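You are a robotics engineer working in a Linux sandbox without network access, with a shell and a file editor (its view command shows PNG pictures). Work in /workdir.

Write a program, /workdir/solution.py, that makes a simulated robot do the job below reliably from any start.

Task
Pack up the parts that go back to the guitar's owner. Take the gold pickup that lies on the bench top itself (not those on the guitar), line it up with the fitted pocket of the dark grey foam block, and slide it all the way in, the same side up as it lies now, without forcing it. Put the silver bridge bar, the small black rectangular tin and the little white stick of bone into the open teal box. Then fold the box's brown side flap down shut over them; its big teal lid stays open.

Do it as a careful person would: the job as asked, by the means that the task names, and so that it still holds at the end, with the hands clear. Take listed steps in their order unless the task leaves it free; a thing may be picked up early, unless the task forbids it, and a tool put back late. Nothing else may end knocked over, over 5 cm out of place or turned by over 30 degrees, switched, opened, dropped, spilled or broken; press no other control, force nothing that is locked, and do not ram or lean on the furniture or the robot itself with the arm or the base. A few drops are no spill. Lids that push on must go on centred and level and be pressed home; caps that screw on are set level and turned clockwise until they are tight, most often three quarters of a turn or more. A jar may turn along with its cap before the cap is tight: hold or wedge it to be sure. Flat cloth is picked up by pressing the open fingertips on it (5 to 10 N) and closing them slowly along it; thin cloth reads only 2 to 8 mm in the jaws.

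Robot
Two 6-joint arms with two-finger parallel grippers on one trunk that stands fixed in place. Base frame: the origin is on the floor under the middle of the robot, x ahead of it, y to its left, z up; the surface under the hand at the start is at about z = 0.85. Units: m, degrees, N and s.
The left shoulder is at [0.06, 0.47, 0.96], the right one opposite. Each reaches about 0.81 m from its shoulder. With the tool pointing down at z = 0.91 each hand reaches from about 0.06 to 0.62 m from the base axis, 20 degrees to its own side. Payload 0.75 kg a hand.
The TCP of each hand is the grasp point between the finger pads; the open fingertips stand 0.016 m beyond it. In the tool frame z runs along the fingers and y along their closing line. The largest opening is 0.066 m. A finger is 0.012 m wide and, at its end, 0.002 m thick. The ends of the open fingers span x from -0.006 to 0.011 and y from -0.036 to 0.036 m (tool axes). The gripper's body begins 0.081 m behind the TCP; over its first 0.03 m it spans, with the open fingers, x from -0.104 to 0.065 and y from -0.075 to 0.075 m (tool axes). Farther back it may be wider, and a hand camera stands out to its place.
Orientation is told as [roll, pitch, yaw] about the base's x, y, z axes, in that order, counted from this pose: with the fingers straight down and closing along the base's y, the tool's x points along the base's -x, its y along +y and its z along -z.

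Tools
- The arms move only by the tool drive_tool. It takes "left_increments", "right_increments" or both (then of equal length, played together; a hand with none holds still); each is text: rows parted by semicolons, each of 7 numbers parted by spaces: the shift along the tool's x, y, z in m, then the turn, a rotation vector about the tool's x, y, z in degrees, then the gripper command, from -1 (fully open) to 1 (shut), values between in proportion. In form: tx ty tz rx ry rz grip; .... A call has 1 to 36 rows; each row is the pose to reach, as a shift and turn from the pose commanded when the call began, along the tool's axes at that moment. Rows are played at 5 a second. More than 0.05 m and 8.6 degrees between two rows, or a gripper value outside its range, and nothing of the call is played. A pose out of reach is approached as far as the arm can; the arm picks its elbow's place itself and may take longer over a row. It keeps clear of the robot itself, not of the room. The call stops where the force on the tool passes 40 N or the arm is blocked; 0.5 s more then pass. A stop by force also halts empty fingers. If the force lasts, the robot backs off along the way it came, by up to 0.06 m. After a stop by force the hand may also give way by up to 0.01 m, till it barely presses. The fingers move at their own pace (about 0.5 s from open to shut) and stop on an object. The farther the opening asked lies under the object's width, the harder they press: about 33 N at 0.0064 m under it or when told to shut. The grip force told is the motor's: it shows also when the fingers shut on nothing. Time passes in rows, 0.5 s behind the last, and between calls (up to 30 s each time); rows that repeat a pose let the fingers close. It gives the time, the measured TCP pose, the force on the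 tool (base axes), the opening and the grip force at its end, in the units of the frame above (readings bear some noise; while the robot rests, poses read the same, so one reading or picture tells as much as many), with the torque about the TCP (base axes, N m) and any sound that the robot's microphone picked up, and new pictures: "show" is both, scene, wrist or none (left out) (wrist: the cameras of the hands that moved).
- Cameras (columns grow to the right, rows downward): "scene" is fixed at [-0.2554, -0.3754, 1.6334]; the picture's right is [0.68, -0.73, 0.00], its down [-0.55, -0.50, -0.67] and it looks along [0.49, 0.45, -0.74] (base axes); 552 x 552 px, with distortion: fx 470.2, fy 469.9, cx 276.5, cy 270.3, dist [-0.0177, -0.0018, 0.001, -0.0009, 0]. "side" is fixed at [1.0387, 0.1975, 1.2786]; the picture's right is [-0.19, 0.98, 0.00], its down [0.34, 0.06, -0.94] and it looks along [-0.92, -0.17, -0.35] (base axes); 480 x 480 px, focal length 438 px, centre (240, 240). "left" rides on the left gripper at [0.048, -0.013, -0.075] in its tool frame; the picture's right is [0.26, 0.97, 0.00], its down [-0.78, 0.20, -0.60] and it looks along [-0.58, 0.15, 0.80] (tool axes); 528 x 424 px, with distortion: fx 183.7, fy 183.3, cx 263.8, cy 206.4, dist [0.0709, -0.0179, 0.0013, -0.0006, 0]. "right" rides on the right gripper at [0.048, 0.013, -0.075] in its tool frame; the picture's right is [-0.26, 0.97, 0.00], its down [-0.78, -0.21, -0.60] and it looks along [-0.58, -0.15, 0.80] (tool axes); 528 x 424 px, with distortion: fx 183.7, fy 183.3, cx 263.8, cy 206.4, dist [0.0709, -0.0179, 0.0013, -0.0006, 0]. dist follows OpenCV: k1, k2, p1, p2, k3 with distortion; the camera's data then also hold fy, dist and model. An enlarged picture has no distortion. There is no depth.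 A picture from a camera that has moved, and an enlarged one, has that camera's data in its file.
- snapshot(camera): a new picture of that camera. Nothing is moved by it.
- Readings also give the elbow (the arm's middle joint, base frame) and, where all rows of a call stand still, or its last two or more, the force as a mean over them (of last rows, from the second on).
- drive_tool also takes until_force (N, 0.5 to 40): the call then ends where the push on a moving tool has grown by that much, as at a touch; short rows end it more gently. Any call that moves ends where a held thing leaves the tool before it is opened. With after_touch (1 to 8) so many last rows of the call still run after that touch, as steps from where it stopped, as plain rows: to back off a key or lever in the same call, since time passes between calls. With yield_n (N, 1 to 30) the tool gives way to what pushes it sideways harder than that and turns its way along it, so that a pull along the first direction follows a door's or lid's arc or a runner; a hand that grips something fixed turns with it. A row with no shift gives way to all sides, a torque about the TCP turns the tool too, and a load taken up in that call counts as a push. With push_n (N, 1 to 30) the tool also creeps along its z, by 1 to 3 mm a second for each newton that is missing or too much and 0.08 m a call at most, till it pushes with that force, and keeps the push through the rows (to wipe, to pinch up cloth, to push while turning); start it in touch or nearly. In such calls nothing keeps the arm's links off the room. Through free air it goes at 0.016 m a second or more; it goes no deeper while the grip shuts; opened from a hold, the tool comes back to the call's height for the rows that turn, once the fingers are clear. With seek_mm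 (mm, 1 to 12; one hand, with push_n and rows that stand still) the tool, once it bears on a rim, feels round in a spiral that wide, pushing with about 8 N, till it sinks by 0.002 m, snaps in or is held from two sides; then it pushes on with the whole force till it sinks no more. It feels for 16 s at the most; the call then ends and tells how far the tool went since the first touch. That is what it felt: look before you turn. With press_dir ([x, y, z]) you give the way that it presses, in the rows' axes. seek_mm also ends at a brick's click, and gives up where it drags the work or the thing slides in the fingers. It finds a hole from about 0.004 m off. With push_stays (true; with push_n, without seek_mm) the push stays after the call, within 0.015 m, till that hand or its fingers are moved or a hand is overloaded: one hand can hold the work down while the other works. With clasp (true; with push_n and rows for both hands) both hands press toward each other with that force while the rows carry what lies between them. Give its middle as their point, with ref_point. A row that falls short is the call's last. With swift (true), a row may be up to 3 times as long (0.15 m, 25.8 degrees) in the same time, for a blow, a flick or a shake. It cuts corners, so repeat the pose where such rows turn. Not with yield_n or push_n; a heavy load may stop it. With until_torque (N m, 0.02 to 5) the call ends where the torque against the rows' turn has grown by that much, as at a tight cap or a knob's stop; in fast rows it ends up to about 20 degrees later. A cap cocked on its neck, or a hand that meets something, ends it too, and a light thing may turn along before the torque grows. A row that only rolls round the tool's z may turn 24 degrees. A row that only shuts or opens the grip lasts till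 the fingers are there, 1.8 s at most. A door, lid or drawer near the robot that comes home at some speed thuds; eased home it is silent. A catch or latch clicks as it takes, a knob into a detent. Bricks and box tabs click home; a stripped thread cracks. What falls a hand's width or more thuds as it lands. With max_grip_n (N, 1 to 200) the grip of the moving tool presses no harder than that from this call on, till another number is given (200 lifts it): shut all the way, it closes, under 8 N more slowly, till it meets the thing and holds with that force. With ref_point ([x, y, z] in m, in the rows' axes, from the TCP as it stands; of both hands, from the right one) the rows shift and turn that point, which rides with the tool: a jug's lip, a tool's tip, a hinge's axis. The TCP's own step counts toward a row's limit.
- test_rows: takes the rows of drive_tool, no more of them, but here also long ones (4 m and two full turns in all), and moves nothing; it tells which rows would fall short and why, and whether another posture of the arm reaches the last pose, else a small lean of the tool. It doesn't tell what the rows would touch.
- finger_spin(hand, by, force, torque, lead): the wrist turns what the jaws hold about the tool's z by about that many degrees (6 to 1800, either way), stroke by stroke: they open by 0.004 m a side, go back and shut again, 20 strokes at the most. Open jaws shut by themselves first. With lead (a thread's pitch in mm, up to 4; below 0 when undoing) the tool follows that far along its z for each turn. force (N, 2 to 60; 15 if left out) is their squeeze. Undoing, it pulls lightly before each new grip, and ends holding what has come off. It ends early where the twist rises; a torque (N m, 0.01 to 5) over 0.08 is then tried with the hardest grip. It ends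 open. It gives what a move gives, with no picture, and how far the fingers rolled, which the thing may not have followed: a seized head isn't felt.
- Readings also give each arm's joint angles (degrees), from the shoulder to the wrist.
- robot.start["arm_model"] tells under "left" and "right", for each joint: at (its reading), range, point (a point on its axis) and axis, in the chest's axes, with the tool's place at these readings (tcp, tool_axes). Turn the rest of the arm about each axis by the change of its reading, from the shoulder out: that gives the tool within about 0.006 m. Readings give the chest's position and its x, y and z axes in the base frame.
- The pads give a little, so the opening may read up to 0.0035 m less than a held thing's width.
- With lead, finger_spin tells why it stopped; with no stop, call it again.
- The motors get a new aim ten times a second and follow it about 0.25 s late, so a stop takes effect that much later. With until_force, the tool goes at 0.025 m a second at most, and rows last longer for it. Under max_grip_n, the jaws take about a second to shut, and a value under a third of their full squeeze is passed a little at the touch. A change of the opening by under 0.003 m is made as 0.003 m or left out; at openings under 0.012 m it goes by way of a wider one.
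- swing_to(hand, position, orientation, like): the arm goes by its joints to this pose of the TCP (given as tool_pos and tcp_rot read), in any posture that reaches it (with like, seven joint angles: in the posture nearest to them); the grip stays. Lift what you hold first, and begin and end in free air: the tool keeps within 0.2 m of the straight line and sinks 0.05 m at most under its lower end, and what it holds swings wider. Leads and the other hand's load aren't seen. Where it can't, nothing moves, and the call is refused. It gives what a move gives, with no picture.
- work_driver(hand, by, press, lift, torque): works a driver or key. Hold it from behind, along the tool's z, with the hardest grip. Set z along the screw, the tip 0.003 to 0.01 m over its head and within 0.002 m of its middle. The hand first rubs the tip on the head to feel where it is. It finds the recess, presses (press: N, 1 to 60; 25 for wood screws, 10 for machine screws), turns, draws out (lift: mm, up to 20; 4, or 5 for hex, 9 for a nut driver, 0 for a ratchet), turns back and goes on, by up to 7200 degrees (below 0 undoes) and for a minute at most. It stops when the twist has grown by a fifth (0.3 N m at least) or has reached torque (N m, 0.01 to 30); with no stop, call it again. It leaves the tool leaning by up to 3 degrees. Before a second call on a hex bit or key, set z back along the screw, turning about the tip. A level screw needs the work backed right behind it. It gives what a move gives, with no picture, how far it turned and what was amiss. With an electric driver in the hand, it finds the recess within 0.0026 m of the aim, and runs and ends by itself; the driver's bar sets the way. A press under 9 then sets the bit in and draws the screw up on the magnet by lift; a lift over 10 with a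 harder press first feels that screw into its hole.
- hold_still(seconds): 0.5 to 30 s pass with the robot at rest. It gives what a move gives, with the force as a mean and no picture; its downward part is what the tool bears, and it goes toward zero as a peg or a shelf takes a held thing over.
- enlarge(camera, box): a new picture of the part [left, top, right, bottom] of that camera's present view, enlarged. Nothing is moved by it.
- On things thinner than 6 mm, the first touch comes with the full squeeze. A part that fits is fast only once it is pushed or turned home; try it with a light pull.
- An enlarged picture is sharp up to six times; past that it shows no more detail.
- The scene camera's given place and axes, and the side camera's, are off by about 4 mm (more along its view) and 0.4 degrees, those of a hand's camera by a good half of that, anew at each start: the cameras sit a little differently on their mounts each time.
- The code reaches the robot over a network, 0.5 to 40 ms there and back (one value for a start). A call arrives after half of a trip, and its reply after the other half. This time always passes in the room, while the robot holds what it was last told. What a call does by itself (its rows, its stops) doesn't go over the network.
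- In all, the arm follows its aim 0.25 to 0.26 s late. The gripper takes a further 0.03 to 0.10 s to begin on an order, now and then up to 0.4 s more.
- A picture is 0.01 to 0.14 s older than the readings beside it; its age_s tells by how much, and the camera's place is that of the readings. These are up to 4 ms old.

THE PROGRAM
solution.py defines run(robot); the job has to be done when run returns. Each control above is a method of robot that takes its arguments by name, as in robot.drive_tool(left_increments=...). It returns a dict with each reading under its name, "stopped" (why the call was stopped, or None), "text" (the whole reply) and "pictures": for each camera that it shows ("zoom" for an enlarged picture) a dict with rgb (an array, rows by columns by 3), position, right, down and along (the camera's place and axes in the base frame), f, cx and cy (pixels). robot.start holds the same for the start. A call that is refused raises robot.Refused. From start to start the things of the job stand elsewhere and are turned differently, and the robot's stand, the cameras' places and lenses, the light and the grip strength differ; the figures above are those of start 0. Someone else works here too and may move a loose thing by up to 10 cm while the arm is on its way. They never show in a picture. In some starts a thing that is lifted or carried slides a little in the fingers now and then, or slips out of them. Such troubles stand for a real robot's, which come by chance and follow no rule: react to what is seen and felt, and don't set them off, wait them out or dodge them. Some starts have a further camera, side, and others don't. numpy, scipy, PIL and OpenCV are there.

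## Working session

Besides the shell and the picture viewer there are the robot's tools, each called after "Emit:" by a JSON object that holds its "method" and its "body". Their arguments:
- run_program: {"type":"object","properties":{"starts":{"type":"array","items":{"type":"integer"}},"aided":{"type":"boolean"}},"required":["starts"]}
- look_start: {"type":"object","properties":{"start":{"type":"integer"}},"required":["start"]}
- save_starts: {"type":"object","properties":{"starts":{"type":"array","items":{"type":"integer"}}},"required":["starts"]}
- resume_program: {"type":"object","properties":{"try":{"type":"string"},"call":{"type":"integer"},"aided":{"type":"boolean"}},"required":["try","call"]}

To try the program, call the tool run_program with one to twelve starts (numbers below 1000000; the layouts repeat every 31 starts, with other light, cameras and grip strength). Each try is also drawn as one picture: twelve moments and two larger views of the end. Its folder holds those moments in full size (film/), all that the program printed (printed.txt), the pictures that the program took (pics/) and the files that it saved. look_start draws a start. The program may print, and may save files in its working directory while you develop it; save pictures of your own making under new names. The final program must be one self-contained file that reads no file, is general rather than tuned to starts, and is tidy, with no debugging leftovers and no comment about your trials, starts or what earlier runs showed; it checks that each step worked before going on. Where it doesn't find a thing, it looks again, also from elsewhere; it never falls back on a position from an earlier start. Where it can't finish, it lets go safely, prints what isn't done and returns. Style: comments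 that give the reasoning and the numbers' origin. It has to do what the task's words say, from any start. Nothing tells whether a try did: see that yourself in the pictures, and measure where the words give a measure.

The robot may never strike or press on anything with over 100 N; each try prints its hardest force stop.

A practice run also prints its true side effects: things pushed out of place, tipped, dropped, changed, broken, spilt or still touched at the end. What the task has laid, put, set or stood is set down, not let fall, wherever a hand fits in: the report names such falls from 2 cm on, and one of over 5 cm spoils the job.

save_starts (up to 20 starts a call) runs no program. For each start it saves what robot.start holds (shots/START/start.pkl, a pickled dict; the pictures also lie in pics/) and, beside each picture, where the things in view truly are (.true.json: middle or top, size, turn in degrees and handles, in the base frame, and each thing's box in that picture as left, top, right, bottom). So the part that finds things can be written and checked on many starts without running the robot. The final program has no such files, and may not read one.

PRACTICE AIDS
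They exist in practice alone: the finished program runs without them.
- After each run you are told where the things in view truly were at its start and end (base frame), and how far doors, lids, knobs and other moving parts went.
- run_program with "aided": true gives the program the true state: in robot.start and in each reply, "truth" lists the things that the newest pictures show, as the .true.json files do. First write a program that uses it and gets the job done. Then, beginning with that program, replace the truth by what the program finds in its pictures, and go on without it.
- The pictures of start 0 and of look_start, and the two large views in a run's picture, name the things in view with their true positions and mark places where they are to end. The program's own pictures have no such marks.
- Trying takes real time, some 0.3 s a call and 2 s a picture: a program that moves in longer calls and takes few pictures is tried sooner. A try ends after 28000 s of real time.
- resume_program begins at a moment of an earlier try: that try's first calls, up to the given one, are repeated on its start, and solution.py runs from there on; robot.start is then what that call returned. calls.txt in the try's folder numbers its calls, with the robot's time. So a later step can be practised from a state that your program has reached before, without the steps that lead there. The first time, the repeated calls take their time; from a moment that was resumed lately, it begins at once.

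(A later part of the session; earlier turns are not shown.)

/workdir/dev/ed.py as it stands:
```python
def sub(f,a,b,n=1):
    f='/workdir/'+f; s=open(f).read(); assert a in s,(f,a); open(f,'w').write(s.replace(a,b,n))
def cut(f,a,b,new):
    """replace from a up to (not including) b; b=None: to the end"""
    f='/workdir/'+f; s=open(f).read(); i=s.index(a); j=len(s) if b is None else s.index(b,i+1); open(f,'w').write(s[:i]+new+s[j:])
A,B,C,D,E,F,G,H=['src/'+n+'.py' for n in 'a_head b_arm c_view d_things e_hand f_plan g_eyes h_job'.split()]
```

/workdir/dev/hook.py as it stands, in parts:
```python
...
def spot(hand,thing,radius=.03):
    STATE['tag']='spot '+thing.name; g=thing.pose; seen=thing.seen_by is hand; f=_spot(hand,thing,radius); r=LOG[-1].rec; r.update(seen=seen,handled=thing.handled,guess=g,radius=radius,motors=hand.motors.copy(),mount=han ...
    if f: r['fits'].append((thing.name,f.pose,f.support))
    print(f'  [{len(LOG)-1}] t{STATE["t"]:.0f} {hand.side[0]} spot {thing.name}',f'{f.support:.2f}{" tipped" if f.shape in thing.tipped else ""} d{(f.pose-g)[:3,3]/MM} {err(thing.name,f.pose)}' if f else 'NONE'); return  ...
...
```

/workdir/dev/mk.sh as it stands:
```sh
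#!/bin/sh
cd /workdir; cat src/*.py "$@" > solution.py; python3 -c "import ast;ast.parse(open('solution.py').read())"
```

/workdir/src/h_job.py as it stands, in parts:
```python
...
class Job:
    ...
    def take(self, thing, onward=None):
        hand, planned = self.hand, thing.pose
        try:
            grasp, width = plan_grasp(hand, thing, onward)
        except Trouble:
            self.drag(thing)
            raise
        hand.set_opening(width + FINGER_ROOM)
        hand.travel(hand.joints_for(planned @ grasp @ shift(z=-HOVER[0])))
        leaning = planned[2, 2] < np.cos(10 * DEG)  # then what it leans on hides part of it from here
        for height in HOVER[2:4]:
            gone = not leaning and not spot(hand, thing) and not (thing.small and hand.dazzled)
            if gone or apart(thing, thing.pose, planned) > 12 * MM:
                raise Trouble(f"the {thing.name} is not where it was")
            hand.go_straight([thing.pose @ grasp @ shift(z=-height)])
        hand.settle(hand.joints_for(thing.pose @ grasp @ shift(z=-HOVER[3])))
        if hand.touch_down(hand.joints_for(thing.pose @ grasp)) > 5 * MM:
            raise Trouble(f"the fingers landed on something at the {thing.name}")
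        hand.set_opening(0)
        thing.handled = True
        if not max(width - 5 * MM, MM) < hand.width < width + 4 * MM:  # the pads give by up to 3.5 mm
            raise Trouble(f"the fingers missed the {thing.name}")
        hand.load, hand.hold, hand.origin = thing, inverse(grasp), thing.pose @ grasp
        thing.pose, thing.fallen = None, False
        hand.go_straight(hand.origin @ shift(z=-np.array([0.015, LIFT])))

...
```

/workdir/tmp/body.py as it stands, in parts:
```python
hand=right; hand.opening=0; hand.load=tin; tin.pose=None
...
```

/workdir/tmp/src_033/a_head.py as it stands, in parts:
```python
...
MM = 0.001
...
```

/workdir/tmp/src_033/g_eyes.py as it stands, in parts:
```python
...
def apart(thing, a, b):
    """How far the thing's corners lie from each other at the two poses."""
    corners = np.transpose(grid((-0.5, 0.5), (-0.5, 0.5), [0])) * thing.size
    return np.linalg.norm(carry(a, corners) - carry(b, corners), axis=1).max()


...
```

Emit:
{"method": "resume_program", "body": {"try": "022_start105", "call": 141, "aided": true}}

```text
start 105: the program ran to its end; ended at 345 s after 42 calls; force stops 0; side effects: none; picture: runs/038_start105/film.png
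truly, at the start (base frame, m): new neck pickup middle [0.266, 0.209, 0.865], turned 17.0 degrees; foam tray pocket top [0.362, 0.076, 0.854], turned 25.0 degrees; nickel guitar bridge middle [0.273, -0.31, 0.857], turned -113.0 degrees; pickup box top [0.374, -0.117, 0.853], turned -166.0 degrees; pick tin middle [0.403, -0.288, 0.854], turned -137.0 degrees; bone nut blank middle [0.451, -0.456, 0.854], turned 148.0 degrees; box flap middle [0.454, -0.097, 0.932], turned to 126.0 degrees (shut 0.0, open 170.0); foam tray middle [0.36, 0.079, 0.862], turned 25.0 degrees; box lid middle [0.398, -0.217, 0.974], turned to 118.2 degrees (shut 0.0, open 175.0); pickup box middle [0.374, -0.117, 0.878], turned -166.0 degrees; gold control knob middle [0.498, 0.122, 0.857], turned -90.0 degrees; pick tin lid middle [0.403, -0.288, 0.86], turned to -0.0 degrees (shut 0.0, open 120.0); gold control knob middle [0.502, -0.115, 0.857], turned -90.0 degrees; gold control knob middle [0.52, 0.16, 0.857], turned -90.0 degrees; guitar pick middle [0.496, -0.371, 0.851], turned 40.0 degrees; guitar pick middle [0.496, -0.3, 0.851], turned -80.0 degrees
truly, at the end (base frame, m): new neck pickup middle [0.363, 0.08, 0.869], turned 25.0 degrees; foam tray pocket top [0.363, 0.079, 0.854], turned 25.0 degrees; nickel guitar bridge middle [0.404, -0.107, 0.86], turned 108.0 degrees; pickup box top [0.375, -0.117, 0.853], turned -166.0 degrees; pick tin middle [0.371, -0.148, 0.857], turned -170.0 degrees; bone nut blank middle [0.362, -0.103, 0.857], turned 14.0 degrees; box flap middle [0.455, -0.097, 0.932], turned to 126.1 degrees (shut 0.0, open 170.0); pickup box middle [0.375, -0.117, 0.878], turned -166.0 degrees; pick tin lid middle [0.371, -0.147, 0.863], turned to -0.0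 degrees (shut 0.0, open 120.0); box lid middle [0.399, -0.216, 0.974], turned to 118.3 degrees (shut 0.0, open 175.0); gold control knob middle [0.502, -0.115, 0.857], turned -90.0 degrees; foam tray middle [0.36, 0.082, 0.862], turned 25.0 degrees; guitar pick middle [0.496, -0.3, 0.851], turned -80.0 degrees; gold control knob middle [0.498, 0.122, 0.857], turned -90.0 degrees; guitar pick middle [0.496, -0.371, 0.851], turned 40.0 degrees; gold control knob middle [0.52, 0.16, 0.857], turned -90.0 degrees
truly, parts that move: box flap turns from 0 (shut) to 170 (open) degrees: 126 at the start, 126 to 126.1 on the way, 126.1 at the end; box lid turns from 0 (shut) to 175 (open) degrees: 118.2 at the start, 118.2 to 118.3 on the way, 118.3 at the end; pick tin lid turns from 0 (shut) to 120 (open) degrees: -0 at the start, -0 to -0 on the way, -0 at the end; vibrato arm turns from 0 (shut) to 130 (open) degrees: 0 at the start, 0 to 0 on the way, 0 at the end; vibrato rocker turns from -2 (shut) to 12 (open) degrees: -0 at the start, -0 to -0 on the way, -0 at the end; bridge tone pot shaft turns from 0 (shut) to 300 (open) degrees: 205 at the start, 205 to 205 on the way, 205 at the end
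== pack ['tin'] t 0 cpu 1
   truth moved tin [ 1. -4.] yaw -5 [0.92, 0.948] 23
  [0] t267 r spot box 0.89 d[0.  0.5 1.4] err [10.  -7.4  1.4] yaw -1.1
  touch miss [ 0.4 -0.5  0.2] F [3.8, 3.1, 5.6]
   truth moved tin [-1. -3.] yaw 0 [0.853, 0.861] 0
  [1] t276 r spot tin 1.00 d[-1.2  1.4 -0.7] err [ 6.7 -4.6  2.3] yaw -0.7
  grip 0.0
  touch miss [-0.9 -1.1 -6.6] F [6.2, 10.0, 22.1]
== pack ['bone'] t 293.6 cpu 2
  [2] t306 r spot bone 0.99 d[-0.1  0.2  0.6] err [ 3.5 -4.6  0.6] yaw -0.7
  [3] t310 r spot bone NONE
  [4] t312 r spot bone 0.94 d[0.2 0.  1.8] err [ 3.7 -4.6  1.8] yaw -0.7
  touch miss [ 1.   0.5 -0.7] F [5.6, 0.7, 10.4]
  grip 4.1
   truth moved bone [-92. 353.] yaw -134 [0.919, 0.928] 1
  [5] t335 r spot box 0.63 d[ 2.1 -0.4  1.1] err [11.1 -7.8  2.5] yaw -0.6
  touch miss [-0.1  0.8 -1. ] F [0.5, 0.5, 6.7]
   truth moved bone [3. 0.] yaw 0 [0.853, 0.861] 0
  [6] t345 r spot bone 0.94 d[-0.7  0.5  0.9] err [ 7.8 -5.3  3.9] yaw -0.7
== pack ['tin'] t 345.1 cpu 11
  [7] t345 r spot tin 0.95 d[-0.3 -1.6 -2.5] err [ 5.5 -6.1  0.5] yaw -1.1
END {'pu': ([0.854, 0.884], 0), 'fz': 0.854, 'box flap': 126.1, 'pick tin lid': -0.0, 'box lid': 118.3} t 345.1
```

```bash
cd /workdir/dev && python3 - <<'E'
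from ed import *
sub(H,'''            gone = not leaning and not spot(hand, thing) and not (thing.small and hand.dazzled)
            if gone or apart(thing, thing.pose, planned) > 12 * MM:
''','''            there = leaning or spot(hand, thing) or (thing.small and hand.dazzled)  # in glare the last look stands
            if not there or apart(thing, thing.pose, planned) > 12 * MM:
''')
E
cd .. && awk 'length>118' src/*.py; dev/mk.sh dev/hook.py
```

```text
(no output)
```

Emit:
{"method": "run_program", "body": {"starts": [133,134,135,136,137,138,139,140,141,142,143,144], "aided": true}}

```text
start 133: the program ran to its end; ended at 356 s after 188 calls; force stops 0; side effects: none; picture: runs/039_start133/film.png
truly, at the start (base frame, m): new neck pickup middle [0.332, 0.492, 0.865], turned 155.0 degrees; foam tray pocket top [0.351, 0.154, 0.854], turned -115.0 degrees; nickel guitar bridge middle [0.32, -0.202, 0.857], turned -166.0 degrees; pickup box top [0.282, -0.062, 0.853], turned -160.0 degrees; pick tin middle [0.434, -0.188, 0.854], turned -166.0 degrees; bone nut blank middle [0.411, -0.253, 0.854], turned -121.0 degrees; box flap middle [0.359, -0.033, 0.932], turned to 126.0 degrees (shut 0.0, open 170.0); box lid middle [0.316, -0.158, 0.974], turned to 118.2 degrees (shut 0.0, open 175.0); foam tray middle [0.355, 0.153, 0.862], turned -115.0 degrees; pickup box middle [0.282, -0.062, 0.878], turned -160.0 degrees; pick tin lid middle [0.434, -0.187, 0.86], turned to -0.0 degrees (shut 0.0, open 120.0); guitar pick middle [0.496, -0.2, 0.851], turned -80.0 degrees; guitar pick middle [0.496, -0.271, 0.851], turned 40.0 degrees; gold control knob middle [0.502, -0.015, 0.857], turned -90.0 degrees; gold control knob middle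 [0.498, 0.222, 0.857], turned -90.0 degrees; gold control knob middle [0.52, 0.26, 0.857], turned -90.0 degrees
truly, at the end (base frame, m): new neck pickup middle [0.343, 0.15, 0.869], turned 66.0 degrees; foam tray pocket top [0.343, 0.151, 0.854], turned -114.0 degrees; nickel guitar bridge middle [0.318, -0.034, 0.86], turned 112.0 degrees; pickup box top [0.282, -0.06, 0.853], turned -160.0 degrees; pick tin middle [0.29, -0.088, 0.857], turned 20.0 degrees; bone nut blank middle [0.265, -0.045, 0.857], turned -160.0 degrees; box flap middle [0.314, -0.047, 0.907], turned to -0.0 degrees (shut 0.0, open 170.0); felt oil dauber middle [0.51, 0.48, 0.877], turned -55.0 degrees; box lid middle [0.318, -0.156, 0.974], turned to 118.5 degrees (shut 0.0, open 175.0); soldering block middle [0.52, -0.435, 0.859], turned -90.0 degrees; felt polishing block middle [0.525, 0.565, 0.864], turned -114.0 degrees; brass wool tip cleaner middle [0.55, -0.62, 0.863], turned -90.0 degrees; oil pad tin middle [0.53, 0.66, 0.856], turned -90.0 degrees; guitar pick middle [0.496, -0.271, 0.851], turned 40.0 degrees; gold control knob middle [0.535, 0.33, 0.857], turned -90.0 degrees; foam tray middle [0.346, 0.151, 0.862], turned -114.0 degrees
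truly, parts that move: box flap turns from 0 (shut) to 170 (open) degrees: 126 at the start, -0 to 126.1 on the way, -0 at the end; box lid turns from 0 (shut) to 175 (open) degrees: 118.2 at the start, 118.2 to 118.5 on the way, 118.5 at the end; pick tin lid turns from 0 (shut) to 120 (open) degrees: -0 at the start, -0 to -0 on the way, -0 at the end; neck tone pot shaft turns from 0 (shut) to 300 (open) degrees: 95 at the start, 95 to 95 on the way, 95 at the end; bridge tone pot shaft turns from 0 (shut) to 300 (open) degrees: 205 at the start, 205 to 205 on the way, 205 at the end; vibrato arm turns from 0 (shut) to 130 (open) degrees: 0 at the start, 0 to 0 on the way, 0 at the end

start 134: the program ran to its end; ended at 335 s after 190 calls; force stops 1, the hardest at 40 N; side effects: none; picture: runs/039_start134/film.png
truly, at the start (base frame, m): new neck pickup middle [0.374, 0.277, 0.865], turned 127.0 degrees; foam tray pocket top [0.319, 0.113, 0.854], turned -80.0 degrees; nickel guitar bridge middle [0.293, -0.261, 0.857], turned -87.0 degrees; pickup box top [0.371, -0.062, 0.853], turned 109.0 degrees; pick tin middle [0.366, -0.301, 0.854], turned 26.0 degrees; bone nut blank middle [0.465, -0.331, 0.854], turned 100.0 degrees; box flap middle [0.398, -0.14, 0.932], turned to 126.0 degrees (shut 0.0, open 170.0); box lid middle [0.274, -0.096, 0.974], turned to 118.2 degrees (shut 0.0, open 175.0); pick tin lid middle [0.366, -0.302, 0.86], turned to -0.0 degrees (shut 0.0, open 120.0); foam tray middle [0.322, 0.115, 0.862], turned -80.0 degrees; guitar pick middle [0.496, -0.321, 0.851], turned 40.0 degrees; pickup box middle [0.371, -0.062, 0.878], turned 109.0 degrees; guitar pick middle [0.496, -0.25, 0.851], turned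 -80.0 degrees; soldering block middle [0.52, -0.485, 0.859], turned -90.0 degrees; guitar pick middle [0.592, -0.38, 0.853], turned 110.0 degrees; alcohol pad dish middle [0.615, -0.29, 0.858], turned -90.0 degrees
truly, at the end (base frame, m): new neck pickup middle [0.311, 0.119, 0.869], turned 100.0 degrees; foam tray pocket top [0.312, 0.118, 0.854], turned -79.0 degrees; nickel guitar bridge middle [0.397, -0.047, 0.86], turned 109.0 degrees; pick tin middle [0.366, -0.084, 0.857], turned 21.0 degrees; bone nut blank middle [0.354, -0.047, 0.857], turned 19.0 degrees; box flap middle [0.384, -0.092, 0.907], turned to -0.0 degrees (shut 0.0, open 170.0); felt oil dauber middle [0.51, 0.43, 0.877], turned -55.0 degrees; soldering block middle [0.52, -0.485, 0.859], turned -90.0 degrees; felt polishing block middle [0.525, 0.515, 0.864], turned -114.0 degrees; guitar pick middle [0.496, -0.321, 0.851], turned 40.0 degrees; oil pad tin middle [0.53, 0.61, 0.856], turned -90.0 degrees; box lid middle [0.275, -0.094, 0.974], turned to 118.4 degrees (shut 0.0, open 175.0); brass wool tip cleaner middle [0.55, -0.67, 0.863], turned -90.0 degrees; guitar pick middle [0.496, -0.25, 0.851], turned -80.0 degrees; guitar pick middle [0.592, -0.38, 0.853], turned 110.0 degrees; gold guitar bridge middle [0.505, 0.745, 0.857], turned -76.0 degrees
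truly, parts that move: box flap turns from 0 (shut) to 170 (open) degrees: 126 at the start, -0 to 126.1 on the way, -0 at the end; box lid turns from 0 (shut) to 175 (open) degrees: 118.2 at the start, 118.2 to 118.4 on the way, 118.4 at the end; pick tin lid turns from 0 (shut) to 120 (open) degrees: -0 at the start, -0 to 0.3 on the way, -0 at the end; neck tone pot shaft turns from 0 (shut) to 300 (open) degrees: 95 at the start, 95 to 95 on the way, 95 at the end; vibrato arm turns from 0 (shut) to 130 (open) degrees: 0 at the start, 0 to 0 on the way, 0 at the end

start 135: the program ran to its end; ended at 336 s after 186 calls; force stops 0; side effects: none; picture: runs/039_start135/film.png
truly, at the start (base frame, m): new neck pickup middle [0.418, 0.422, 0.865], turned 16.0 degrees; foam tray pocket top [0.325, 0.161, 0.854], turned 63.0 degrees; nickel guitar bridge middle [0.373, -0.357, 0.857], turned -100.0 degrees; pickup box top [0.404, -0.103, 0.853], turned 132.0 degrees; pick tin middle [0.463, -0.273, 0.854], turned -50.0 degrees; bone nut blank middle [0.47, -0.363, 0.854], turned 111.0 degrees; box flap middle [0.459, -0.164, 0.932], turned to 126.0 degrees (shut 0.0, open 170.0); box lid middle [0.327, -0.171, 0.974], turned to 118.2 degrees (shut 0.0, open 175.0); foam tray middle [0.321, 0.162, 0.862], turned 63.0 degrees; pick tin lid middle [0.463, -0.273, 0.86], turned to -0.0 degrees (shut 0.0, open 120.0); pickup box middle [0.404, -0.103, 0.878], turned 132.0 degrees; guitar pick middle [0.546, -0.25, 0.851], turned -80.0 degrees; guitar pick middle [0.546, -0.321, 0.851], turned 40.0 degrees; gold control knob middle [0.552, -0.065, 0.857], turned -90.0 degrees; gold control knob middle [0.548, 0.172, 0.857], turned -90.0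 degrees; alcohol pad dish middle [0.665, -0.29, 0.858], turned -90.0 degrees
truly, at the end (base frame, m): new neck pickup middle [0.317, 0.16, 0.869], turned -117.0 degrees; foam tray pocket top [0.318, 0.16, 0.854], turned 63.0 degrees; nickel guitar bridge middle [0.422, -0.076, 0.86], turned 132.0 degrees; pickup box top [0.4, -0.098, 0.853], turned 132.0 degrees; pick tin middle [0.404, -0.124, 0.857], turned 42.0 degrees; bone nut blank middle [0.381, -0.091, 0.857], turned -138.0 degrees; box flap middle [0.423, -0.123, 0.907], turned to -0.0 degrees (shut 0.0, open 170.0); box lid middle [0.324, -0.168, 0.974], turned to 118.5 degrees (shut 0.0, open 175.0); felt oil dauber middle [0.56, 0.43, 0.877], turned -55.0 degrees; soldering block middle [0.57, -0.485, 0.859], turned -90.0 degrees; felt polishing block middle [0.575, 0.515, 0.864], turned -114.0 degrees; foam tray middle [0.314, 0.16, 0.862], turned 63.0 degrees; guitar pick middle [0.546, -0.321, 0.851], turned 40.0 degrees; oil pad tin middle [0.58, 0.61, 0.856], turned -90.0 degrees
truly, parts that move: box flap turns from 0 (shut) to 170 (open) degrees: 126 at the start, -0 to 129.3 on the way, -0 at the end; box lid turns from 0 (shut) to 175 (open) degrees: 118.2 at the start, 118.2 to 118.5 on the way, 118.5 at the end; pick tin lid turns from 0 (shut) to 120 (open) degrees: -0 at the start, -0 to -0 on the way, -0 at the end; neck tone pot shaft turns from 0 (shut) to 300 (open) degrees: 95 at the start, 95 to 95 on the way, 95 at the end; bridge tone pot shaft turns from 0 (shut) to 300 (open) degrees: 205 at the start, 205 to 205 on the way, 205 at the end; meter key slides from 0 (shut) to 2 (open) mm: -0 at the start, -0 to -0 on the way, -0 at the end; vibrato arm turns from 0 (shut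) to 130 (open) degrees: 0 at the start, 0 to 0 on the way, 0 at the end; vibrato rocker turns from -2 (shut) to 12 (open) degrees: -0 at the start, -0 to -0 on the way, -0 at the end

start 136: the program ran to its end; ended at 392 s after 202 calls; force stops 1, the hardest at 40 N; side effects: none; picture: runs/039_start136/film.png
truly, at the start (base frame, m): new neck pickup middle [0.266, 0.209, 0.865], turned 17.0 degrees; foam tray pocket top [0.362, 0.076, 0.854], turned 25.0 degrees; nickel guitar bridge middle [0.273, -0.31, 0.857], turned -113.0 degrees; pickup box top [0.374, -0.117, 0.853], turned -166.0 degrees; pick tin middle [0.403, -0.288, 0.854], turned -137.0 degrees; bone nut blank middle [0.451, -0.456, 0.854], turned 148.0 degrees; box flap middle [0.454, -0.097, 0.932], turned to 126.0 degrees (shut 0.0, open 170.0); box lid middle [0.398, -0.217, 0.974], turned to 118.2 degrees (shut 0.0, open 175.0); pick tin lid middle [0.403, -0.288, 0.86], turned to -0.0 degrees (shut 0.0, open 120.0); felt polishing block middle [0.525, 0.465, 0.864], turned -114.0 degrees; felt oil dauber middle [0.51, 0.38, 0.877], turned -55.0 degrees; oil pad tin middle [0.53, 0.56, 0.856], turned -90.0 degrees; guitar pick middle [0.496, -0.371, 0.851], turned 40.0 degrees; guitar pick middle [0.496, -0.3, 0.851], turned -80.0 degrees; pickup box middle [0.374, -0.117, 0.878], turned -166.0 degrees; meter key middle [0.642, 0.458, 0.875], slid to -0.0 (shut 0.0, open 0.002)
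truly, at the end (base frame, m): new neck pickup middle [0.37, 0.073, 0.869], turned 25.0 degrees; foam tray pocket top [0.37, 0.072, 0.854], turned 25.0 degrees; nickel guitar bridge middle [0.4, -0.108, 0.86], turned 105.0 degrees; pickup box top [0.374, -0.117, 0.853], turned -166.0 degrees; pick tin middle [0.36, -0.144, 0.857], turned 14.0 degrees; bone nut blank middle [0.36, -0.099, 0.857], turned 13.0 degrees; box flap middle [0.407, -0.108, 0.907], turned to -0.0 degrees (shut 0.0, open 170.0); box lid middle [0.398, -0.216, 0.974], turned to 118.4 degrees (shut 0.0, open 175.0); felt oil dauber middle [0.51, 0.38, 0.877], turned -55.0 degrees; felt polishing block middle [0.525, 0.465, 0.864], turned -114.0 degrees; soldering block middle [0.52, -0.535, 0.859], turned -90.0 degrees; guitar pick middle [0.496, -0.371, 0.851], turned 40.0 degrees; oil pad tin middle [0.53, 0.56, 0.856], turned -90.0 degrees; guitar pick middle [0.496, -0.3, 0.851], turned -80.0 degrees; gold guitar bridge middle [0.505, 0.695, 0.857], turned -76.0 degrees; guitar pick middle [0.592, -0.43, 0.853], turned 110.0 degrees
truly, parts that move: box flap turns from 0 (shut) to 170 (open) degrees: 126 at the start, -0 to 126.1 on the way, -0 at the end; box lid turns from 0 (shut) to 175 (open) degrees: 118.2 at the start, 118.2 to 118.4 on the way, 118.4 at the end; pick tin lid turns from 0 (shut) to 120 (open) degrees: -0 at the start, -0 to -0 on the way, -0 at the end; meter key slides from 0 (shut) to 2 (open) mm: -0 at the start, -0 to -0 on the way, -0 at the end; vibrato arm turns from 0 (shut) to 130 (open) degrees: 0 at the start, 0 to 0 on the way, 0 at the end; vibrato rocker turns from -2 (shut) to 12 (open) degrees: -0 at the start, -0 to -0 on the way, -0 at the end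; bridge tone pot shaft turns from 0 (shut) to 300 (open) degrees: 205 at the start, 205 to 205 on the way, 205 at the end

start 137: the program ran to its end; ended at 348 s after 194 calls; force stops 0; side effects: none; picture: runs/039_start137/film.png
truly, at the start (base frame, m): new neck pickup middle [0.43, 0.276, 0.865], turned -119.0 degrees; foam tray pocket top [0.423, 0.048, 0.854], turned 112.0 degrees; nickel guitar bridge middle [0.447, -0.222, 0.857], turned 133.0 degrees; pickup box top [0.326, -0.129, 0.853], turned -172.0 degrees; pick tin middle [0.468, -0.414, 0.854], turned -2.0 degrees; bone nut blank middle [0.449, -0.324, 0.854], turned -39.0 degrees; box flap middle [0.408, -0.117, 0.932], turned to 126.0 degrees (shut 0.0, open 170.0); box lid middle [0.341, -0.231, 0.974], turned to 118.2 degrees (shut 0.0, open 175.0); foam tray middle [0.42, 0.046, 0.862], turned 112.0 degrees; pickup box middle [0.326, -0.129, 0.878], turned -172.0 degrees; gold control knob middle [0.548, 0.122, 0.857], turned -90.0 degrees; gold control knob middle [0.552, -0.115, 0.857], turned -90.0 degrees; gold control knob middle [0.57, 0.16, 0.857], turned -90.0 degrees; pick tin lid middle [0.468, -0.415, 0.86], turned to -0.0 degrees (shut 0.0, open 120.0); guitar pick middle [0.546, -0.3, 0.851], turned -80.0 degrees; gold control knob middle [0.585, 0.23, 0.857], turned -90.0 degrees
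truly, at the end (base frame, m): new neck pickup middle [0.427, 0.056, 0.869], turned -68.0 degrees; foam tray pocket top [0.427, 0.056, 0.854], turned 112.0 degrees; nickel guitar bridge middle [0.328, -0.094, 0.86], turned 10.0 degrees; pickup box top [0.325, -0.13, 0.853], turned -171.0 degrees; pick tin middle [0.35, -0.13, 0.857], turned 99.0 degrees; bone nut blank middle [0.297, -0.132, 0.857], turned 9.0 degrees; box flap middle [0.359, -0.124, 0.907], turned to -0.0 degrees (shut 0.0, open 170.0); box lid middle [0.341, -0.232, 0.974], turned to 118.6 degrees (shut 0.0, open 175.0); felt oil dauber middle [0.56, 0.38, 0.877], turned -55.0 degrees; soldering block middle [0.57, -0.535, 0.859], turned -90.0 degrees; felt polishing block middle [0.575, 0.465, 0.864], turned -114.0 degrees; guitar pick middle [0.546, -0.371, 0.851], turned 40.0 degrees; oil pad tin middle [0.58, 0.56, 0.856], turned -90.0 degrees; gold guitar bridge middle [0.555, 0.695, 0.857], turned -76.0 degrees; guitar pick middle [0.546, -0.3, 0.851], turned -80.0 degrees
truly, parts that move: box flap turns from 0 (shut) to 170 (open) degrees: 126 at the start, -0 to 126.1 on the way, -0 at the end; box lid turns from 0 (shut) to 175 (open) degrees: 118.2 at the start, 118.2 to 118.6 on the way, 118.6 at the end; pick tin lid turns from 0 (shut) to 120 (open) degrees: -0 at the start, -0 to -0 on the way, -0 at the end; neck tone pot shaft turns from 0 (shut) to 300 (open) degrees: 95 at the start, 95 to 95 on the way, 95 at the end; vibrato arm turns from 0 (shut) to 130 (open) degrees: 0 at the start, 0 to 0 on the way, 0 at the end; vibrato rocker turns from -2 (shut) to 12 (open) degrees: -0 at the start, -0 to -0 on the way, -0 at the end

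start 138: the program ran to its end; ended at 344 s after 180 calls; force stops 0; side effects: none; picture: runs/039_start138/film.png
truly, at the start (base frame, m): new neck pickup middle [0.458, 0.344, 0.865], turned -103.0 degrees; foam tray pocket top [0.44, 0.121, 0.854], turned 30.0 degrees; nickel guitar bridge middle [0.369, -0.258, 0.857], turned 25.0 degrees; pickup box top [0.348, -0.051, 0.853], turned 10.0 degrees; pick tin middle [0.481, -0.165, 0.854], turned -2.0 degrees; bone nut blank middle [0.433, -0.349, 0.854], turned 162.0 degrees; box flap middle [0.267, -0.067, 0.932], turned to 126.0 degrees (shut 0.0, open 170.0); box lid middle [0.329, 0.05, 0.974], turned to 118.2 degrees (shut 0.0, open 175.0); pickup box middle [0.348, -0.051, 0.878], turned 10.0 degrees; pick tin lid middle [0.481, -0.166, 0.86], turned to -0.0 degrees (shut 0.0, open 120.0); foam tray middle [0.437, 0.123, 0.862], turned 30.0 degrees; guitar pick middle [0.546, -0.25, 0.851], turned -80.0 degrees; guitar pick middle [0.546, -0.321, 0.851], turned 40.0 degrees; gold control knob middle [0.552, -0.065, 0.857], turned -90.0 degrees; gold control knob middle [0.548, 0.172, 0.857], turned -90.0 degrees; alcohol pad dish middle [0.665, -0.29, 0.858], turned -90.0 degrees
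truly, at the end (base frame, m): new neck pickup middle [0.442, 0.129, 0.869], turned 30.0 degrees; foam tray pocket top [0.442, 0.128, 0.854], turned 31.0 degrees; nickel guitar bridge middle [0.375, -0.052, 0.86], turned -79.0 degrees; pickup box top [0.347, -0.05, 0.853], turned 10.0 degrees; pick tin middle [0.328, -0.073, 0.857], turned 9.0 degrees; bone nut blank middle [0.329, -0.025, 0.857], turned 99.0 degrees; box flap middle [0.313, -0.057, 0.907], turned to -0.0 degrees (shut 0.0, open 170.0); soldering block middle [0.57, -0.485, 0.859], turned -90.0 degrees; felt oil dauber middle [0.56, 0.43, 0.877], turned -55.0 degrees; felt polishing block middle [0.575, 0.515, 0.864], turned -114.0 degrees; guitar pick middle [0.546, -0.321, 0.851], turned 40.0 degrees; oil pad tin middle [0.58, 0.61, 0.856], turned -90.0 degrees
truly, parts that move: box flap turns from 0 (shut) to 170 (open) degrees: 126 at the start, -0 to 126.1 on the way, -0 at the end; box lid turns from 0 (shut) to 175 (open) degrees: 118.2 at the start, 118.2 to 118.4 on the way, 118.4 at the end; pick tin lid turns from 0 (shut) to 120 (open) degrees: -0 at the start, -0 to -0 on the way, -0 at the end; neck tone pot shaft turns from 0 (shut) to 300 (open) degrees: 95 at the start, 95 to 95 on the way, 95 at the end; vibrato arm turns from 0 (shut) to 130 (open) degrees: 0 at the start, 0 to 0 on the way, 0 at the end

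start 139: the program ran to its end; ended at 343 s after 178 calls; force stops 0; side effects: none; picture: runs/039_start139/film.png
truly, at the start (base frame, m): new neck pickup middle [0.298, 0.31, 0.865], turned -74.0 degrees; foam tray pocket top [0.384, 0.157, 0.854], turned 66.0 degrees; nickel guitar bridge middle [0.344, -0.308, 0.857], turned -141.0 degrees; pickup box top [0.311, -0.153, 0.853], turned -144.0 degrees; pick tin middle [0.427, -0.367, 0.854], turned -163.0 degrees; bone nut blank middle [0.389, -0.443, 0.854], turned -148.0 degrees; box flap middle [0.377, -0.104, 0.932], turned to 126.0 degrees (shut 0.0, open 170.0); box lid middle [0.371, -0.236, 0.974], turned to 118.2 degrees (shut 0.0, open 175.0); foam tray middle [0.38, 0.157, 0.862], turned 66.0 degrees; pickup box middle [0.311, -0.153, 0.878], turned -144.0 degrees; gold control knob middle [0.498, 0.122, 0.857], turned -90.0 degrees; gold control knob middle [0.52, 0.16, 0.857], turned -90.0 degrees; gold control knob middle [0.502, -0.115, 0.857], turned -90.0 degrees; pick tin lid middle [0.427, -0.367, 0.86], turned to -0.0 degrees (shut 0.0, open 120.0); gold control knob middle [0.535, 0.23, 0.857], turned -90.0 degrees; tone link middle [0.647, 0.097, 0.905]
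truly, at the end (base frame, m): new neck pickup middle [0.392, 0.16, 0.869], turned -114.0 degrees; foam tray pocket top [0.391, 0.16, 0.854], turned 66.0 degrees; nickel guitar bridge middle [0.342, -0.134, 0.86], turned 130.0 degrees; pickup box top [0.311, -0.152, 0.853], turned -144.0 degrees; pick tin middle [0.315, -0.176, 0.857], turned -143.0 degrees; bone nut blank middle [0.289, -0.144, 0.857], turned -144.0 degrees; box flap middle [0.338, -0.132, 0.907], turned to -0.0 degrees (shut 0.0, open 170.0); box lid middle [0.372, -0.235, 0.974], turned to 118.4 degrees (shut 0.0, open 175.0); felt polishing block middle [0.525, 0.465, 0.864], turned -114.0 degrees; felt oil dauber middle [0.51, 0.38, 0.877], turned -55.0 degrees; soldering block middle [0.52, -0.535, 0.859], turned -90.0 degrees; guitar pick middle [0.496, -0.371, 0.851], turned 40.0 degrees; oil pad tin middle [0.53, 0.56, 0.856], turned -90.0 degrees; pick tin lid middle [0.315, -0.176, 0.863], turned to -0.0 degrees (shut 0.0, open 120.0); gold guitar bridge middle [0.505, 0.695, 0.857], turned -76.0 degrees; guitar pick middle [0.496, -0.3, 0.851], turned -80.0 degrees
truly, parts that move: box flap turns from 0 (shut) to 170 (open) degrees: 126 at the start, -0 to 126 on the way, -0 at the end; box lid turns from 0 (shut) to 175 (open) degrees: 118.2 at the start, 118.2 to 118.4 on the way, 118.4 at the end; pick tin lid turns from 0 (shut) to 120 (open) degrees: -0 at the start, -0 to -0 on the way, -0 at the end; neck tone pot shaft turns from 0 (shut) to 300 (open) degrees: 95 at the start, 95 to 95 on the way, 95 at the end; vibrato arm turns from 0 (shut) to 130 (open) degrees: 0 at the start, 0 to 0 on the way, 0 at the end; vibrato rocker turns from -2 (shut) to 12 (open) degrees: -0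 at the start, -0 to -0 on the way, -0 at the end

start 140: the program ran to its end; ended at 331 s after 182 calls; force stops 0; side effects: none; picture: runs/039_start140/film.png
truly, at the start (base frame, m): new neck pickup middle [0.297, 0.397, 0.865], turned -24.0 degrees; foam tray pocket top [0.296, 0.155, 0.854], turned -138.0 degrees; nickel guitar bridge middle [0.298, -0.349, 0.857], turned 147.0 degrees; pickup box top [0.384, -0.073, 0.853], turned -75.0 degrees; pick tin middle [0.416, -0.213, 0.854], turned -173.0 degrees; bone nut blank middle [0.462, -0.4, 0.854], turned 101.0 degrees; box flap middle [0.361, 0.006, 0.932], turned to 126.0 degrees (shut 0.0, open 170.0); pick tin lid middle [0.416, -0.212, 0.86], turned to -0.0 degrees (shut 0.0, open 120.0); foam tray middle [0.299, 0.153, 0.862], turned -138.0 degrees; box lid middle [0.482, -0.046, 0.974], turned to 118.2 degrees (shut 0.0, open 175.0); pickup box middle [0.384, -0.073, 0.878], turned -75.0 degrees; guitar pick middle [0.496, -0.25, 0.851], turned -80.0 degrees; guitar pick middle [0.496, -0.321, 0.851], turned 40.0 degrees; gold control knob middle [0.502, -0.065, 0.857], turned -90.0 degrees; gold control knob middle [0.498, 0.172, 0.857], turned -90.0 degrees; alcohol pad dish middle [0.615, -0.29, 0.858], turned -90.0 degrees
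truly, at the end (base frame, m): new neck pickup middle [0.293, 0.149, 0.869], turned -139.0 degrees; foam tray pocket top [0.293, 0.149, 0.854], turned -138.0 degrees; nickel guitar bridge middle [0.42, -0.067, 0.86], turned 105.0 degrees; pickup box top [0.384, -0.072, 0.853], turned -75.0 degrees; pick tin middle [0.379, -0.092, 0.857], turned 15.0 degrees; bone nut blank middle [0.37, -0.055, 0.857], turned -165.0 degrees; box flap middle [0.374, -0.039, 0.907], turned to -0.0 degrees (shut 0.0, open 170.0); felt oil dauber middle [0.51, 0.43, 0.877], turned -55.0 degrees; felt polishing block middle [0.525, 0.515, 0.864], turned -114.0 degrees; soldering block middle [0.52, -0.485, 0.859], turned -90.0 degrees; oil pad tin middle [0.53, 0.61, 0.856], turned -90.0 degrees; guitar pick middle [0.496, -0.321, 0.851], turned 40.0 degrees; foam tray middle [0.297, 0.147, 0.862], turned -138.0 degrees; brass wool tip cleaner middle [0.55, -0.67, 0.863], turned -90.0 degrees; gold control knob middle [0.535, 0.28, 0.857], turned -90.0 degrees; guitar pick middle [0.496, -0.25, 0.851], turned -80.0 degrees
truly, parts that move: box flap turns from 0 (shut) to 170 (open) degrees: 126 at the start, -0 to 126.1 on the way, -0 at the end; pick tin lid turns from 0 (shut) to 120 (open) degrees: -0 at the start, -0 to 11.9 on the way, -0 at the end; box lid turns from 0 (shut) to 175 (open) degrees: 118.2 at the start, 118.2 to 118.5 on the way, 118.5 at the end; neck tone pot shaft turns from 0 (shut) to 300 (open) degrees: 95 at the start, 95 to 95 on the way, 95 at the end; meter key slides from 0 (shut) to 2 (open) mm: -0 at the start, -0 to -0 on the way, -0 at the end; vibrato arm turns from 0 (shut) to 130 (open) degrees: 0 at the start, 0 to 0 on the way, 0 at the end

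start 141: the program ran to its end; ended at 369 s after 210 calls; force stops 0; side effects: none; picture: runs/039_start141/film.png
truly, at the start (base frame, m): new neck pickup middle [0.455, 0.395, 0.865], turned -90.0 degrees; foam tray pocket top [0.427, 0.187, 0.854], turned 50.0 degrees; nickel guitar bridge middle [0.412, -0.152, 0.857], turned -66.0 degrees; pickup box top [0.467, -0.02, 0.853], turned -90.0 degrees; pick tin middle [0.481, -0.193, 0.854], turned -44.0 degrees; bone nut blank middle [0.415, -0.26, 0.854], turned -1.0 degrees; box flap middle [0.466, 0.063, 0.932], turned to 126.0 degrees (shut 0.0, open 170.0); foam tray middle [0.424, 0.188, 0.862], turned 50.0 degrees; pickup box middle [0.467, -0.02, 0.878], turned -90.0 degrees; pick tin lid middle [0.481, -0.194, 0.86], turned to -0.0 degrees (shut 0.0, open 120.0); box lid middle [0.569, -0.02, 0.974], turned to 118.2 degrees (shut 0.0, open 175.0); gold control knob middle [0.552, -0.015, 0.857], turned -90.0 degrees; guitar pick middle [0.546, -0.2, 0.851], turned -80.0 degrees; gold control knob middle [0.548, 0.222, 0.857], turned -90.0 degrees; guitar pick middle [0.546, -0.271, 0.851], turned 40.0 degrees; gold control knob middle [0.57, 0.26, 0.857], turned -90.0 degrees
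truly, at the end (base frame, m): new neck pickup middle [0.436, 0.189, 0.869], turned -130.0 degrees; foam tray pocket top [0.435, 0.189, 0.854], turned 50.0 degrees; nickel guitar bridge middle [0.466, 0.009, 0.86], turned 2.0 degrees; pickup box top [0.469, -0.019, 0.853], turned -90.0 degrees; pick tin middle [0.503, -0.027, 0.857], turned -90.0 degrees; bone nut blank middle [0.457, -0.028, 0.857], turned -90.0 degrees; box flap middle [0.468, 0.016, 0.907], turned to -0.0 degrees (shut 0.0, open 170.0); felt oil dauber middle [0.56, 0.48, 0.877], turned -55.0 degrees; soldering block middle [0.57, -0.435, 0.859], turned -90.0 degrees; felt polishing block middle [0.575, 0.565, 0.864], turned -114.0 degrees; foam tray middle [0.432, 0.19, 0.862], turned 50.0 degrees; brass wool tip cleaner middle [0.6, -0.62, 0.863], turned -90.0 degrees; oil pad tin middle [0.58, 0.66, 0.856], turned -90.0 degrees; guitar pick middle [0.546, -0.271, 0.851], turned 40.0 degrees
truly, parts that move: box flap turns from 0 (shut) to 170 (open) degrees: 126 at the start, -0 to 126.1 on the way, -0 at the end; pick tin lid turns from 0 (shut) to 120 (open) degrees: -0 at the start, -0 to -0 on the way, -0 at the end; box lid turns from 0 (shut) to 175 (open) degrees: 118.2 at the start, 118.2 to 118.6 on the way, 118.6 at the end; neck tone pot shaft turns from 0 (shut) to 300 (open) degrees: 95 at the start, 95 to 95 on the way, 95 at the end; vibrato arm turns from 0 (shut) to 130 (open) degrees: 0 at the start, 0 to 0 on the way, 0 at the end; bridge tone pot shaft turns from 0 (shut) to 300 (open) degrees: 205 at the start, 205 to 205 on the way, 205 at the end

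start 142: the program ran to its end; ended at 337 s after 194 calls; force stops 4, the hardest at 40 N; side effects: none; picture: runs/039_start142/film.png
truly, at the start (base frame, m): new neck pickup middle [0.429, 0.387, 0.865], turned -121.0 degrees; foam tray pocket top [0.334, 0.166, 0.854], turned -79.0 degrees; nickel guitar bridge middle [0.26, -0.102, 0.857], turned 92.0 degrees; pickup box top [0.385, -0.066, 0.853], turned -97.0 degrees; pick tin middle [0.446, -0.281, 0.854], turned -116.0 degrees; bone nut blank middle [0.409, -0.386, 0.854], turned 114.0 degrees; box flap middle [0.395, 0.016, 0.932], turned to 126.0 degrees (shut 0.0, open 170.0); box lid middle [0.487, -0.079, 0.974], turned to 118.2 degrees (shut 0.0, open 175.0); foam tray middle [0.337, 0.168, 0.862], turned -79.0 degrees; pickup box middle [0.385, -0.066, 0.878], turned -97.0 degrees; pick tin lid middle [0.445, -0.281, 0.86], turned to -0.0 degrees (shut 0.0, open 120.0); guitar pick middle [0.496, -0.25, 0.851], turned -80.0 degrees; gold control knob middle [0.502, -0.065, 0.857], turned -90.0 degrees; gold control knob middle [0.498, 0.172, 0.857], turned -90.0 degrees; guitar pick middle [0.496, -0.321, 0.851], turned 40.0 degrees; gold control knob middle [0.52, 0.21, 0.857], turned -90.0 degrees
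truly, at the end (base frame, m): new neck pickup middle [0.339, 0.175, 0.869], turned -78.0 degrees; foam tray pocket top [0.339, 0.174, 0.854], turned -78.0 degrees; nickel guitar bridge middle [0.385, -0.039, 0.86], turned 172.0 degrees; pick tin middle [0.406, -0.083, 0.857], turned -97.0 degrees; bone nut blank middle [0.365, -0.075, 0.857], turned 82.0 degrees; box flap middle [0.39, -0.035, 0.907], turned to -0.0 degrees (shut 0.0, open 170.0); felt oil dauber middle [0.51, 0.43, 0.877], turned -55.0 degrees; felt polishing block middle [0.525, 0.515, 0.864], turned -114.0 degrees; soldering block middle [0.52, -0.485, 0.859], turned -90.0 degrees; oil pad tin middle [0.53, 0.61, 0.856], turned -90.0 degrees; guitar pick middle [0.496, -0.321, 0.851], turned 40.0 degrees; foam tray middle [0.342, 0.176, 0.862], turned -78.0 degrees; brass wool tip cleaner middle [0.55, -0.67, 0.863], turned -90.0 degrees; gold guitar bridge middle [0.505, 0.745, 0.857], turned -76.0 degrees; guitar pick middle [0.496, -0.25, 0.851], turned -80.0 degrees; gold control knob middle [0.535, 0.28, 0.857], turned -90.0 degrees
truly, parts that move: box flap turns from 0 (shut) to 170 (open) degrees: 126 at the start, -0 to 126.1 on the way, -0 at the end; box lid turns from 0 (shut) to 175 (open) degrees: 118.2 at the start, 118.2 to 118.4 on the way, 118.4 at the end; pick tin lid turns from 0 (shut) to 120 (open) degrees: -0 at the start, -0 to -0 on the way, -0 at the end; neck tone pot shaft turns from 0 (shut) to 300 (open) degrees: 95 at the start, 95 to 95 on the way, 95 at the end; meter key slides from 0 (shut) to 2 (open) mm: -0 at the start, -0 to -0 on the way, -0 at the end; vibrato arm turns from 0 (shut) to 130 (open) degrees: 0 at the start, 0 to 0 on the way, 0 at the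 end

start 143: the program ran to its end; ended at 426 s after 233 calls; force stops 0; side effects: none; picture: runs/039_start143/film.png
truly, at the start (base frame, m): new neck pickup middle [0.412, 0.344, 0.865], turned -13.0 degrees; foam tray pocket top [0.402, 0.202, 0.854], turned -87.0 degrees; nickel guitar bridge middle [0.274, -0.201, 0.857], turned 9.0 degrees; pickup box top [0.321, 0.012, 0.853], turned -163.0 degrees; pick tin middle [0.419, -0.233, 0.854], turned -110.0 degrees; bone nut blank middle [0.358, -0.331, 0.854], turned 55.0 degrees; box flap middle [0.4, 0.037, 0.932], turned to 126.0 degrees (shut 0.0, open 170.0); box lid middle [0.352, -0.086, 0.974], turned to 118.2 degrees (shut 0.0, open 175.0); pickup box middle [0.321, 0.012, 0.878], turned -163.0 degrees; pick tin lid middle [0.418, -0.233, 0.86], turned to -0.0 degrees (shut 0.0, open 120.0); foam tray middle [0.406, 0.203, 0.862], turned -87.0 degrees; guitar pick middle [0.496, -0.2, 0.851], turned -80.0 degrees; guitar pick middle [0.496, -0.271, 0.851], turned 40.0 degrees; gold control knob middle [0.502, -0.015, 0.857], turned -90.0 degrees; gold control knob middle [0.498, 0.222, 0.857], turned -90.0 degrees; gold control knob middle [0.52, 0.26, 0.857], turned -90.0 degrees
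truly, at the end (base frame, m): new neck pickup middle [0.408, 0.209, 0.869], turned -87.0 degrees; foam tray pocket top [0.407, 0.208, 0.854], turned -87.0 degrees; nickel guitar bridge middle [0.348, 0.023, 0.86], turned -72.0 degrees; pickup box top [0.321, 0.011, 0.853], turned -162.0 degrees; pick tin middle [0.316, -0.015, 0.857], turned 17.0 degrees; bone nut blank middle [0.304, 0.026, 0.857], turned -163.0 degrees; box flap middle [0.353, 0.022, 0.907], turned to -0.0 degrees (shut 0.0, open 170.0); felt oil dauber middle [0.51, 0.48, 0.877], turned -55.0 degrees; felt polishing block middle [0.525, 0.565, 0.864], turned -114.0 degrees; soldering block middle [0.52, -0.435, 0.859], turned -90.0 degrees; foam tray middle [0.41, 0.209, 0.862], turned -87.0 degrees; oil pad tin middle [0.53, 0.66, 0.856], turned -90.0 degrees; brass wool tip cleaner middle [0.55, -0.62, 0.863], turned -90.0 degrees; gold control knob middle [0.535, 0.33, 0.857], turned -90.0 degrees; guitar pick middle [0.496, -0.271, 0.851], turned 40.0 degrees; gold control knob middle [0.52, 0.26, 0.857], turned -90.0 degrees
truly, parts that move: box flap turns from 0 (shut) to 170 (open) degrees: 126 at the start, -0 to 126.1 on the way, -0 at the end; box lid turns from 0 (shut) to 175 (open) degrees: 118.2 at the start, 118.2 to 118.5 on the way, 118.5 at the end; pick tin lid turns from 0 (shut) to 120 (open) degrees: -0 at the start, -0 to -0 on the way, -0 at the end; neck tone pot shaft turns from 0 (shut) to 300 (open) degrees: 95 at the start, 95 to 95 on the way, 95 at the end; bridge tone pot shaft turns from 0 (shut) to 300 (open) degrees: 205 at the start, 205 to 205 on the way, 205 at the end; vibrato arm turns from 0 (shut) to 130 (open) degrees: 0 at the start, 0 to 0 on the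 way, 0 at the end

start 144: the program ran to its end; ended at 348 s after 194 calls; force stops 0; side effects: none; picture: runs/039_start144/film.png
truly, at the start (base frame, m): new neck pickup middle [0.41, 0.394, 0.865], turned 157.0 degrees; foam tray pocket top [0.301, 0.063, 0.854], turned -173.0 degrees; nickel guitar bridge middle [0.289, -0.317, 0.857], turned 178.0 degrees; pickup box top [0.39, -0.123, 0.853], turned 105.0 degrees; pick tin middle [0.448, -0.309, 0.854], turned -167.0 degrees; bone nut blank middle [0.392, -0.361, 0.854], turned 118.0 degrees; box flap middle [0.412, -0.203, 0.932], turned to 126.0 degrees (shut 0.0, open 170.0); felt polishing block middle [0.525, 0.465, 0.864], turned -114.0 degrees; felt oil dauber middle [0.51, 0.38, 0.877], turned -55.0 degrees; box lid middle [0.291, -0.15, 0.974], turned to 118.2 degrees (shut 0.0, open 175.0); oil pad tin middle [0.53, 0.56, 0.856], turned -90.0 degrees; meter key middle [0.642, 0.458, 0.875], slid to -0.0 (shut 0.0, open 0.002); gauss meter middle [0.675, 0.465, 0.863], turned -78.0 degrees; gold guitar bridge middle [0.505, 0.695, 0.857], turned -76.0 degrees; gold control knob middle [0.535, 0.23, 0.857], turned -90.0 degrees; pick tin lid middle [0.448, -0.309, 0.86], turned to -0.0 degrees (shut 0.0, open 120.0)
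truly, at the end (base frame, m): new neck pickup middle [0.306, 0.07, 0.869], turned -173.0 degrees; foam tray pocket top [0.307, 0.071, 0.854], turned -173.0 degrees; nickel guitar bridge middle [0.417, -0.113, 0.86], turned -74.0 degrees; pickup box top [0.39, -0.122, 0.853], turned 105.0 degrees; pick tin middle [0.382, -0.148, 0.857], turned -165.0 degrees; bone nut blank middle [0.375, -0.108, 0.857], turned -165.0 degrees; box flap middle [0.4, -0.155, 0.907], turned to -0.0 degrees (shut 0.0, open 170.0); box lid middle [0.291, -0.149, 0.974], turned to 118.4 degrees (shut 0.0, open 175.0); felt oil dauber middle [0.51, 0.38, 0.877], turned -55.0 degrees; soldering block middle [0.52, -0.535, 0.859], turned -90.0 degrees; felt polishing block middle [0.525, 0.465, 0.864], turned -114.0 degrees; guitar pick middle [0.496, -0.371, 0.851], turned 40.0 degrees; oil pad tin middle [0.53, 0.56, 0.856], turned -90.0 degrees; guitar pick middle [0.496, -0.3, 0.851], turned -80.0 degrees; gold guitar bridge middle [0.505, 0.695, 0.857], turned -76.0 degrees; guitar pick middle [0.592, -0.43, 0.853], turned 110.0 degrees
truly, parts that move: box flap turns from 0 (shut) to 170 (open) degrees: 126 at the start, -0 to 126.1 on the way, -0 at the end; box lid turns from 0 (shut) to 175 (open) degrees: 118.2 at the start, 118.2 to 118.4 on the way, 118.4 at the end; meter key slides from 0 (shut) to 2 (open) mm: -0 at the start, -0 to -0 on the way, -0 at the end; pick tin lid turns from 0 (shut) to 120 (open) degrees: -0 at the start, -0 to -0 on the way, -0 at the end; scale key slides from 0 (shut) to 2 (open) mm: -0 at the start, -0 to -0 on the way, -0 at the end; neck tone pot shaft turns from 0 (shut) to 300 (open) degrees: 95 at the start, 95 to 95 on the way, 95 at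 the end; vibrato arm turns from 0 (shut) to 130 (open) degrees: 0 at the start, 0 to 0 on the way, 0 at the end
```

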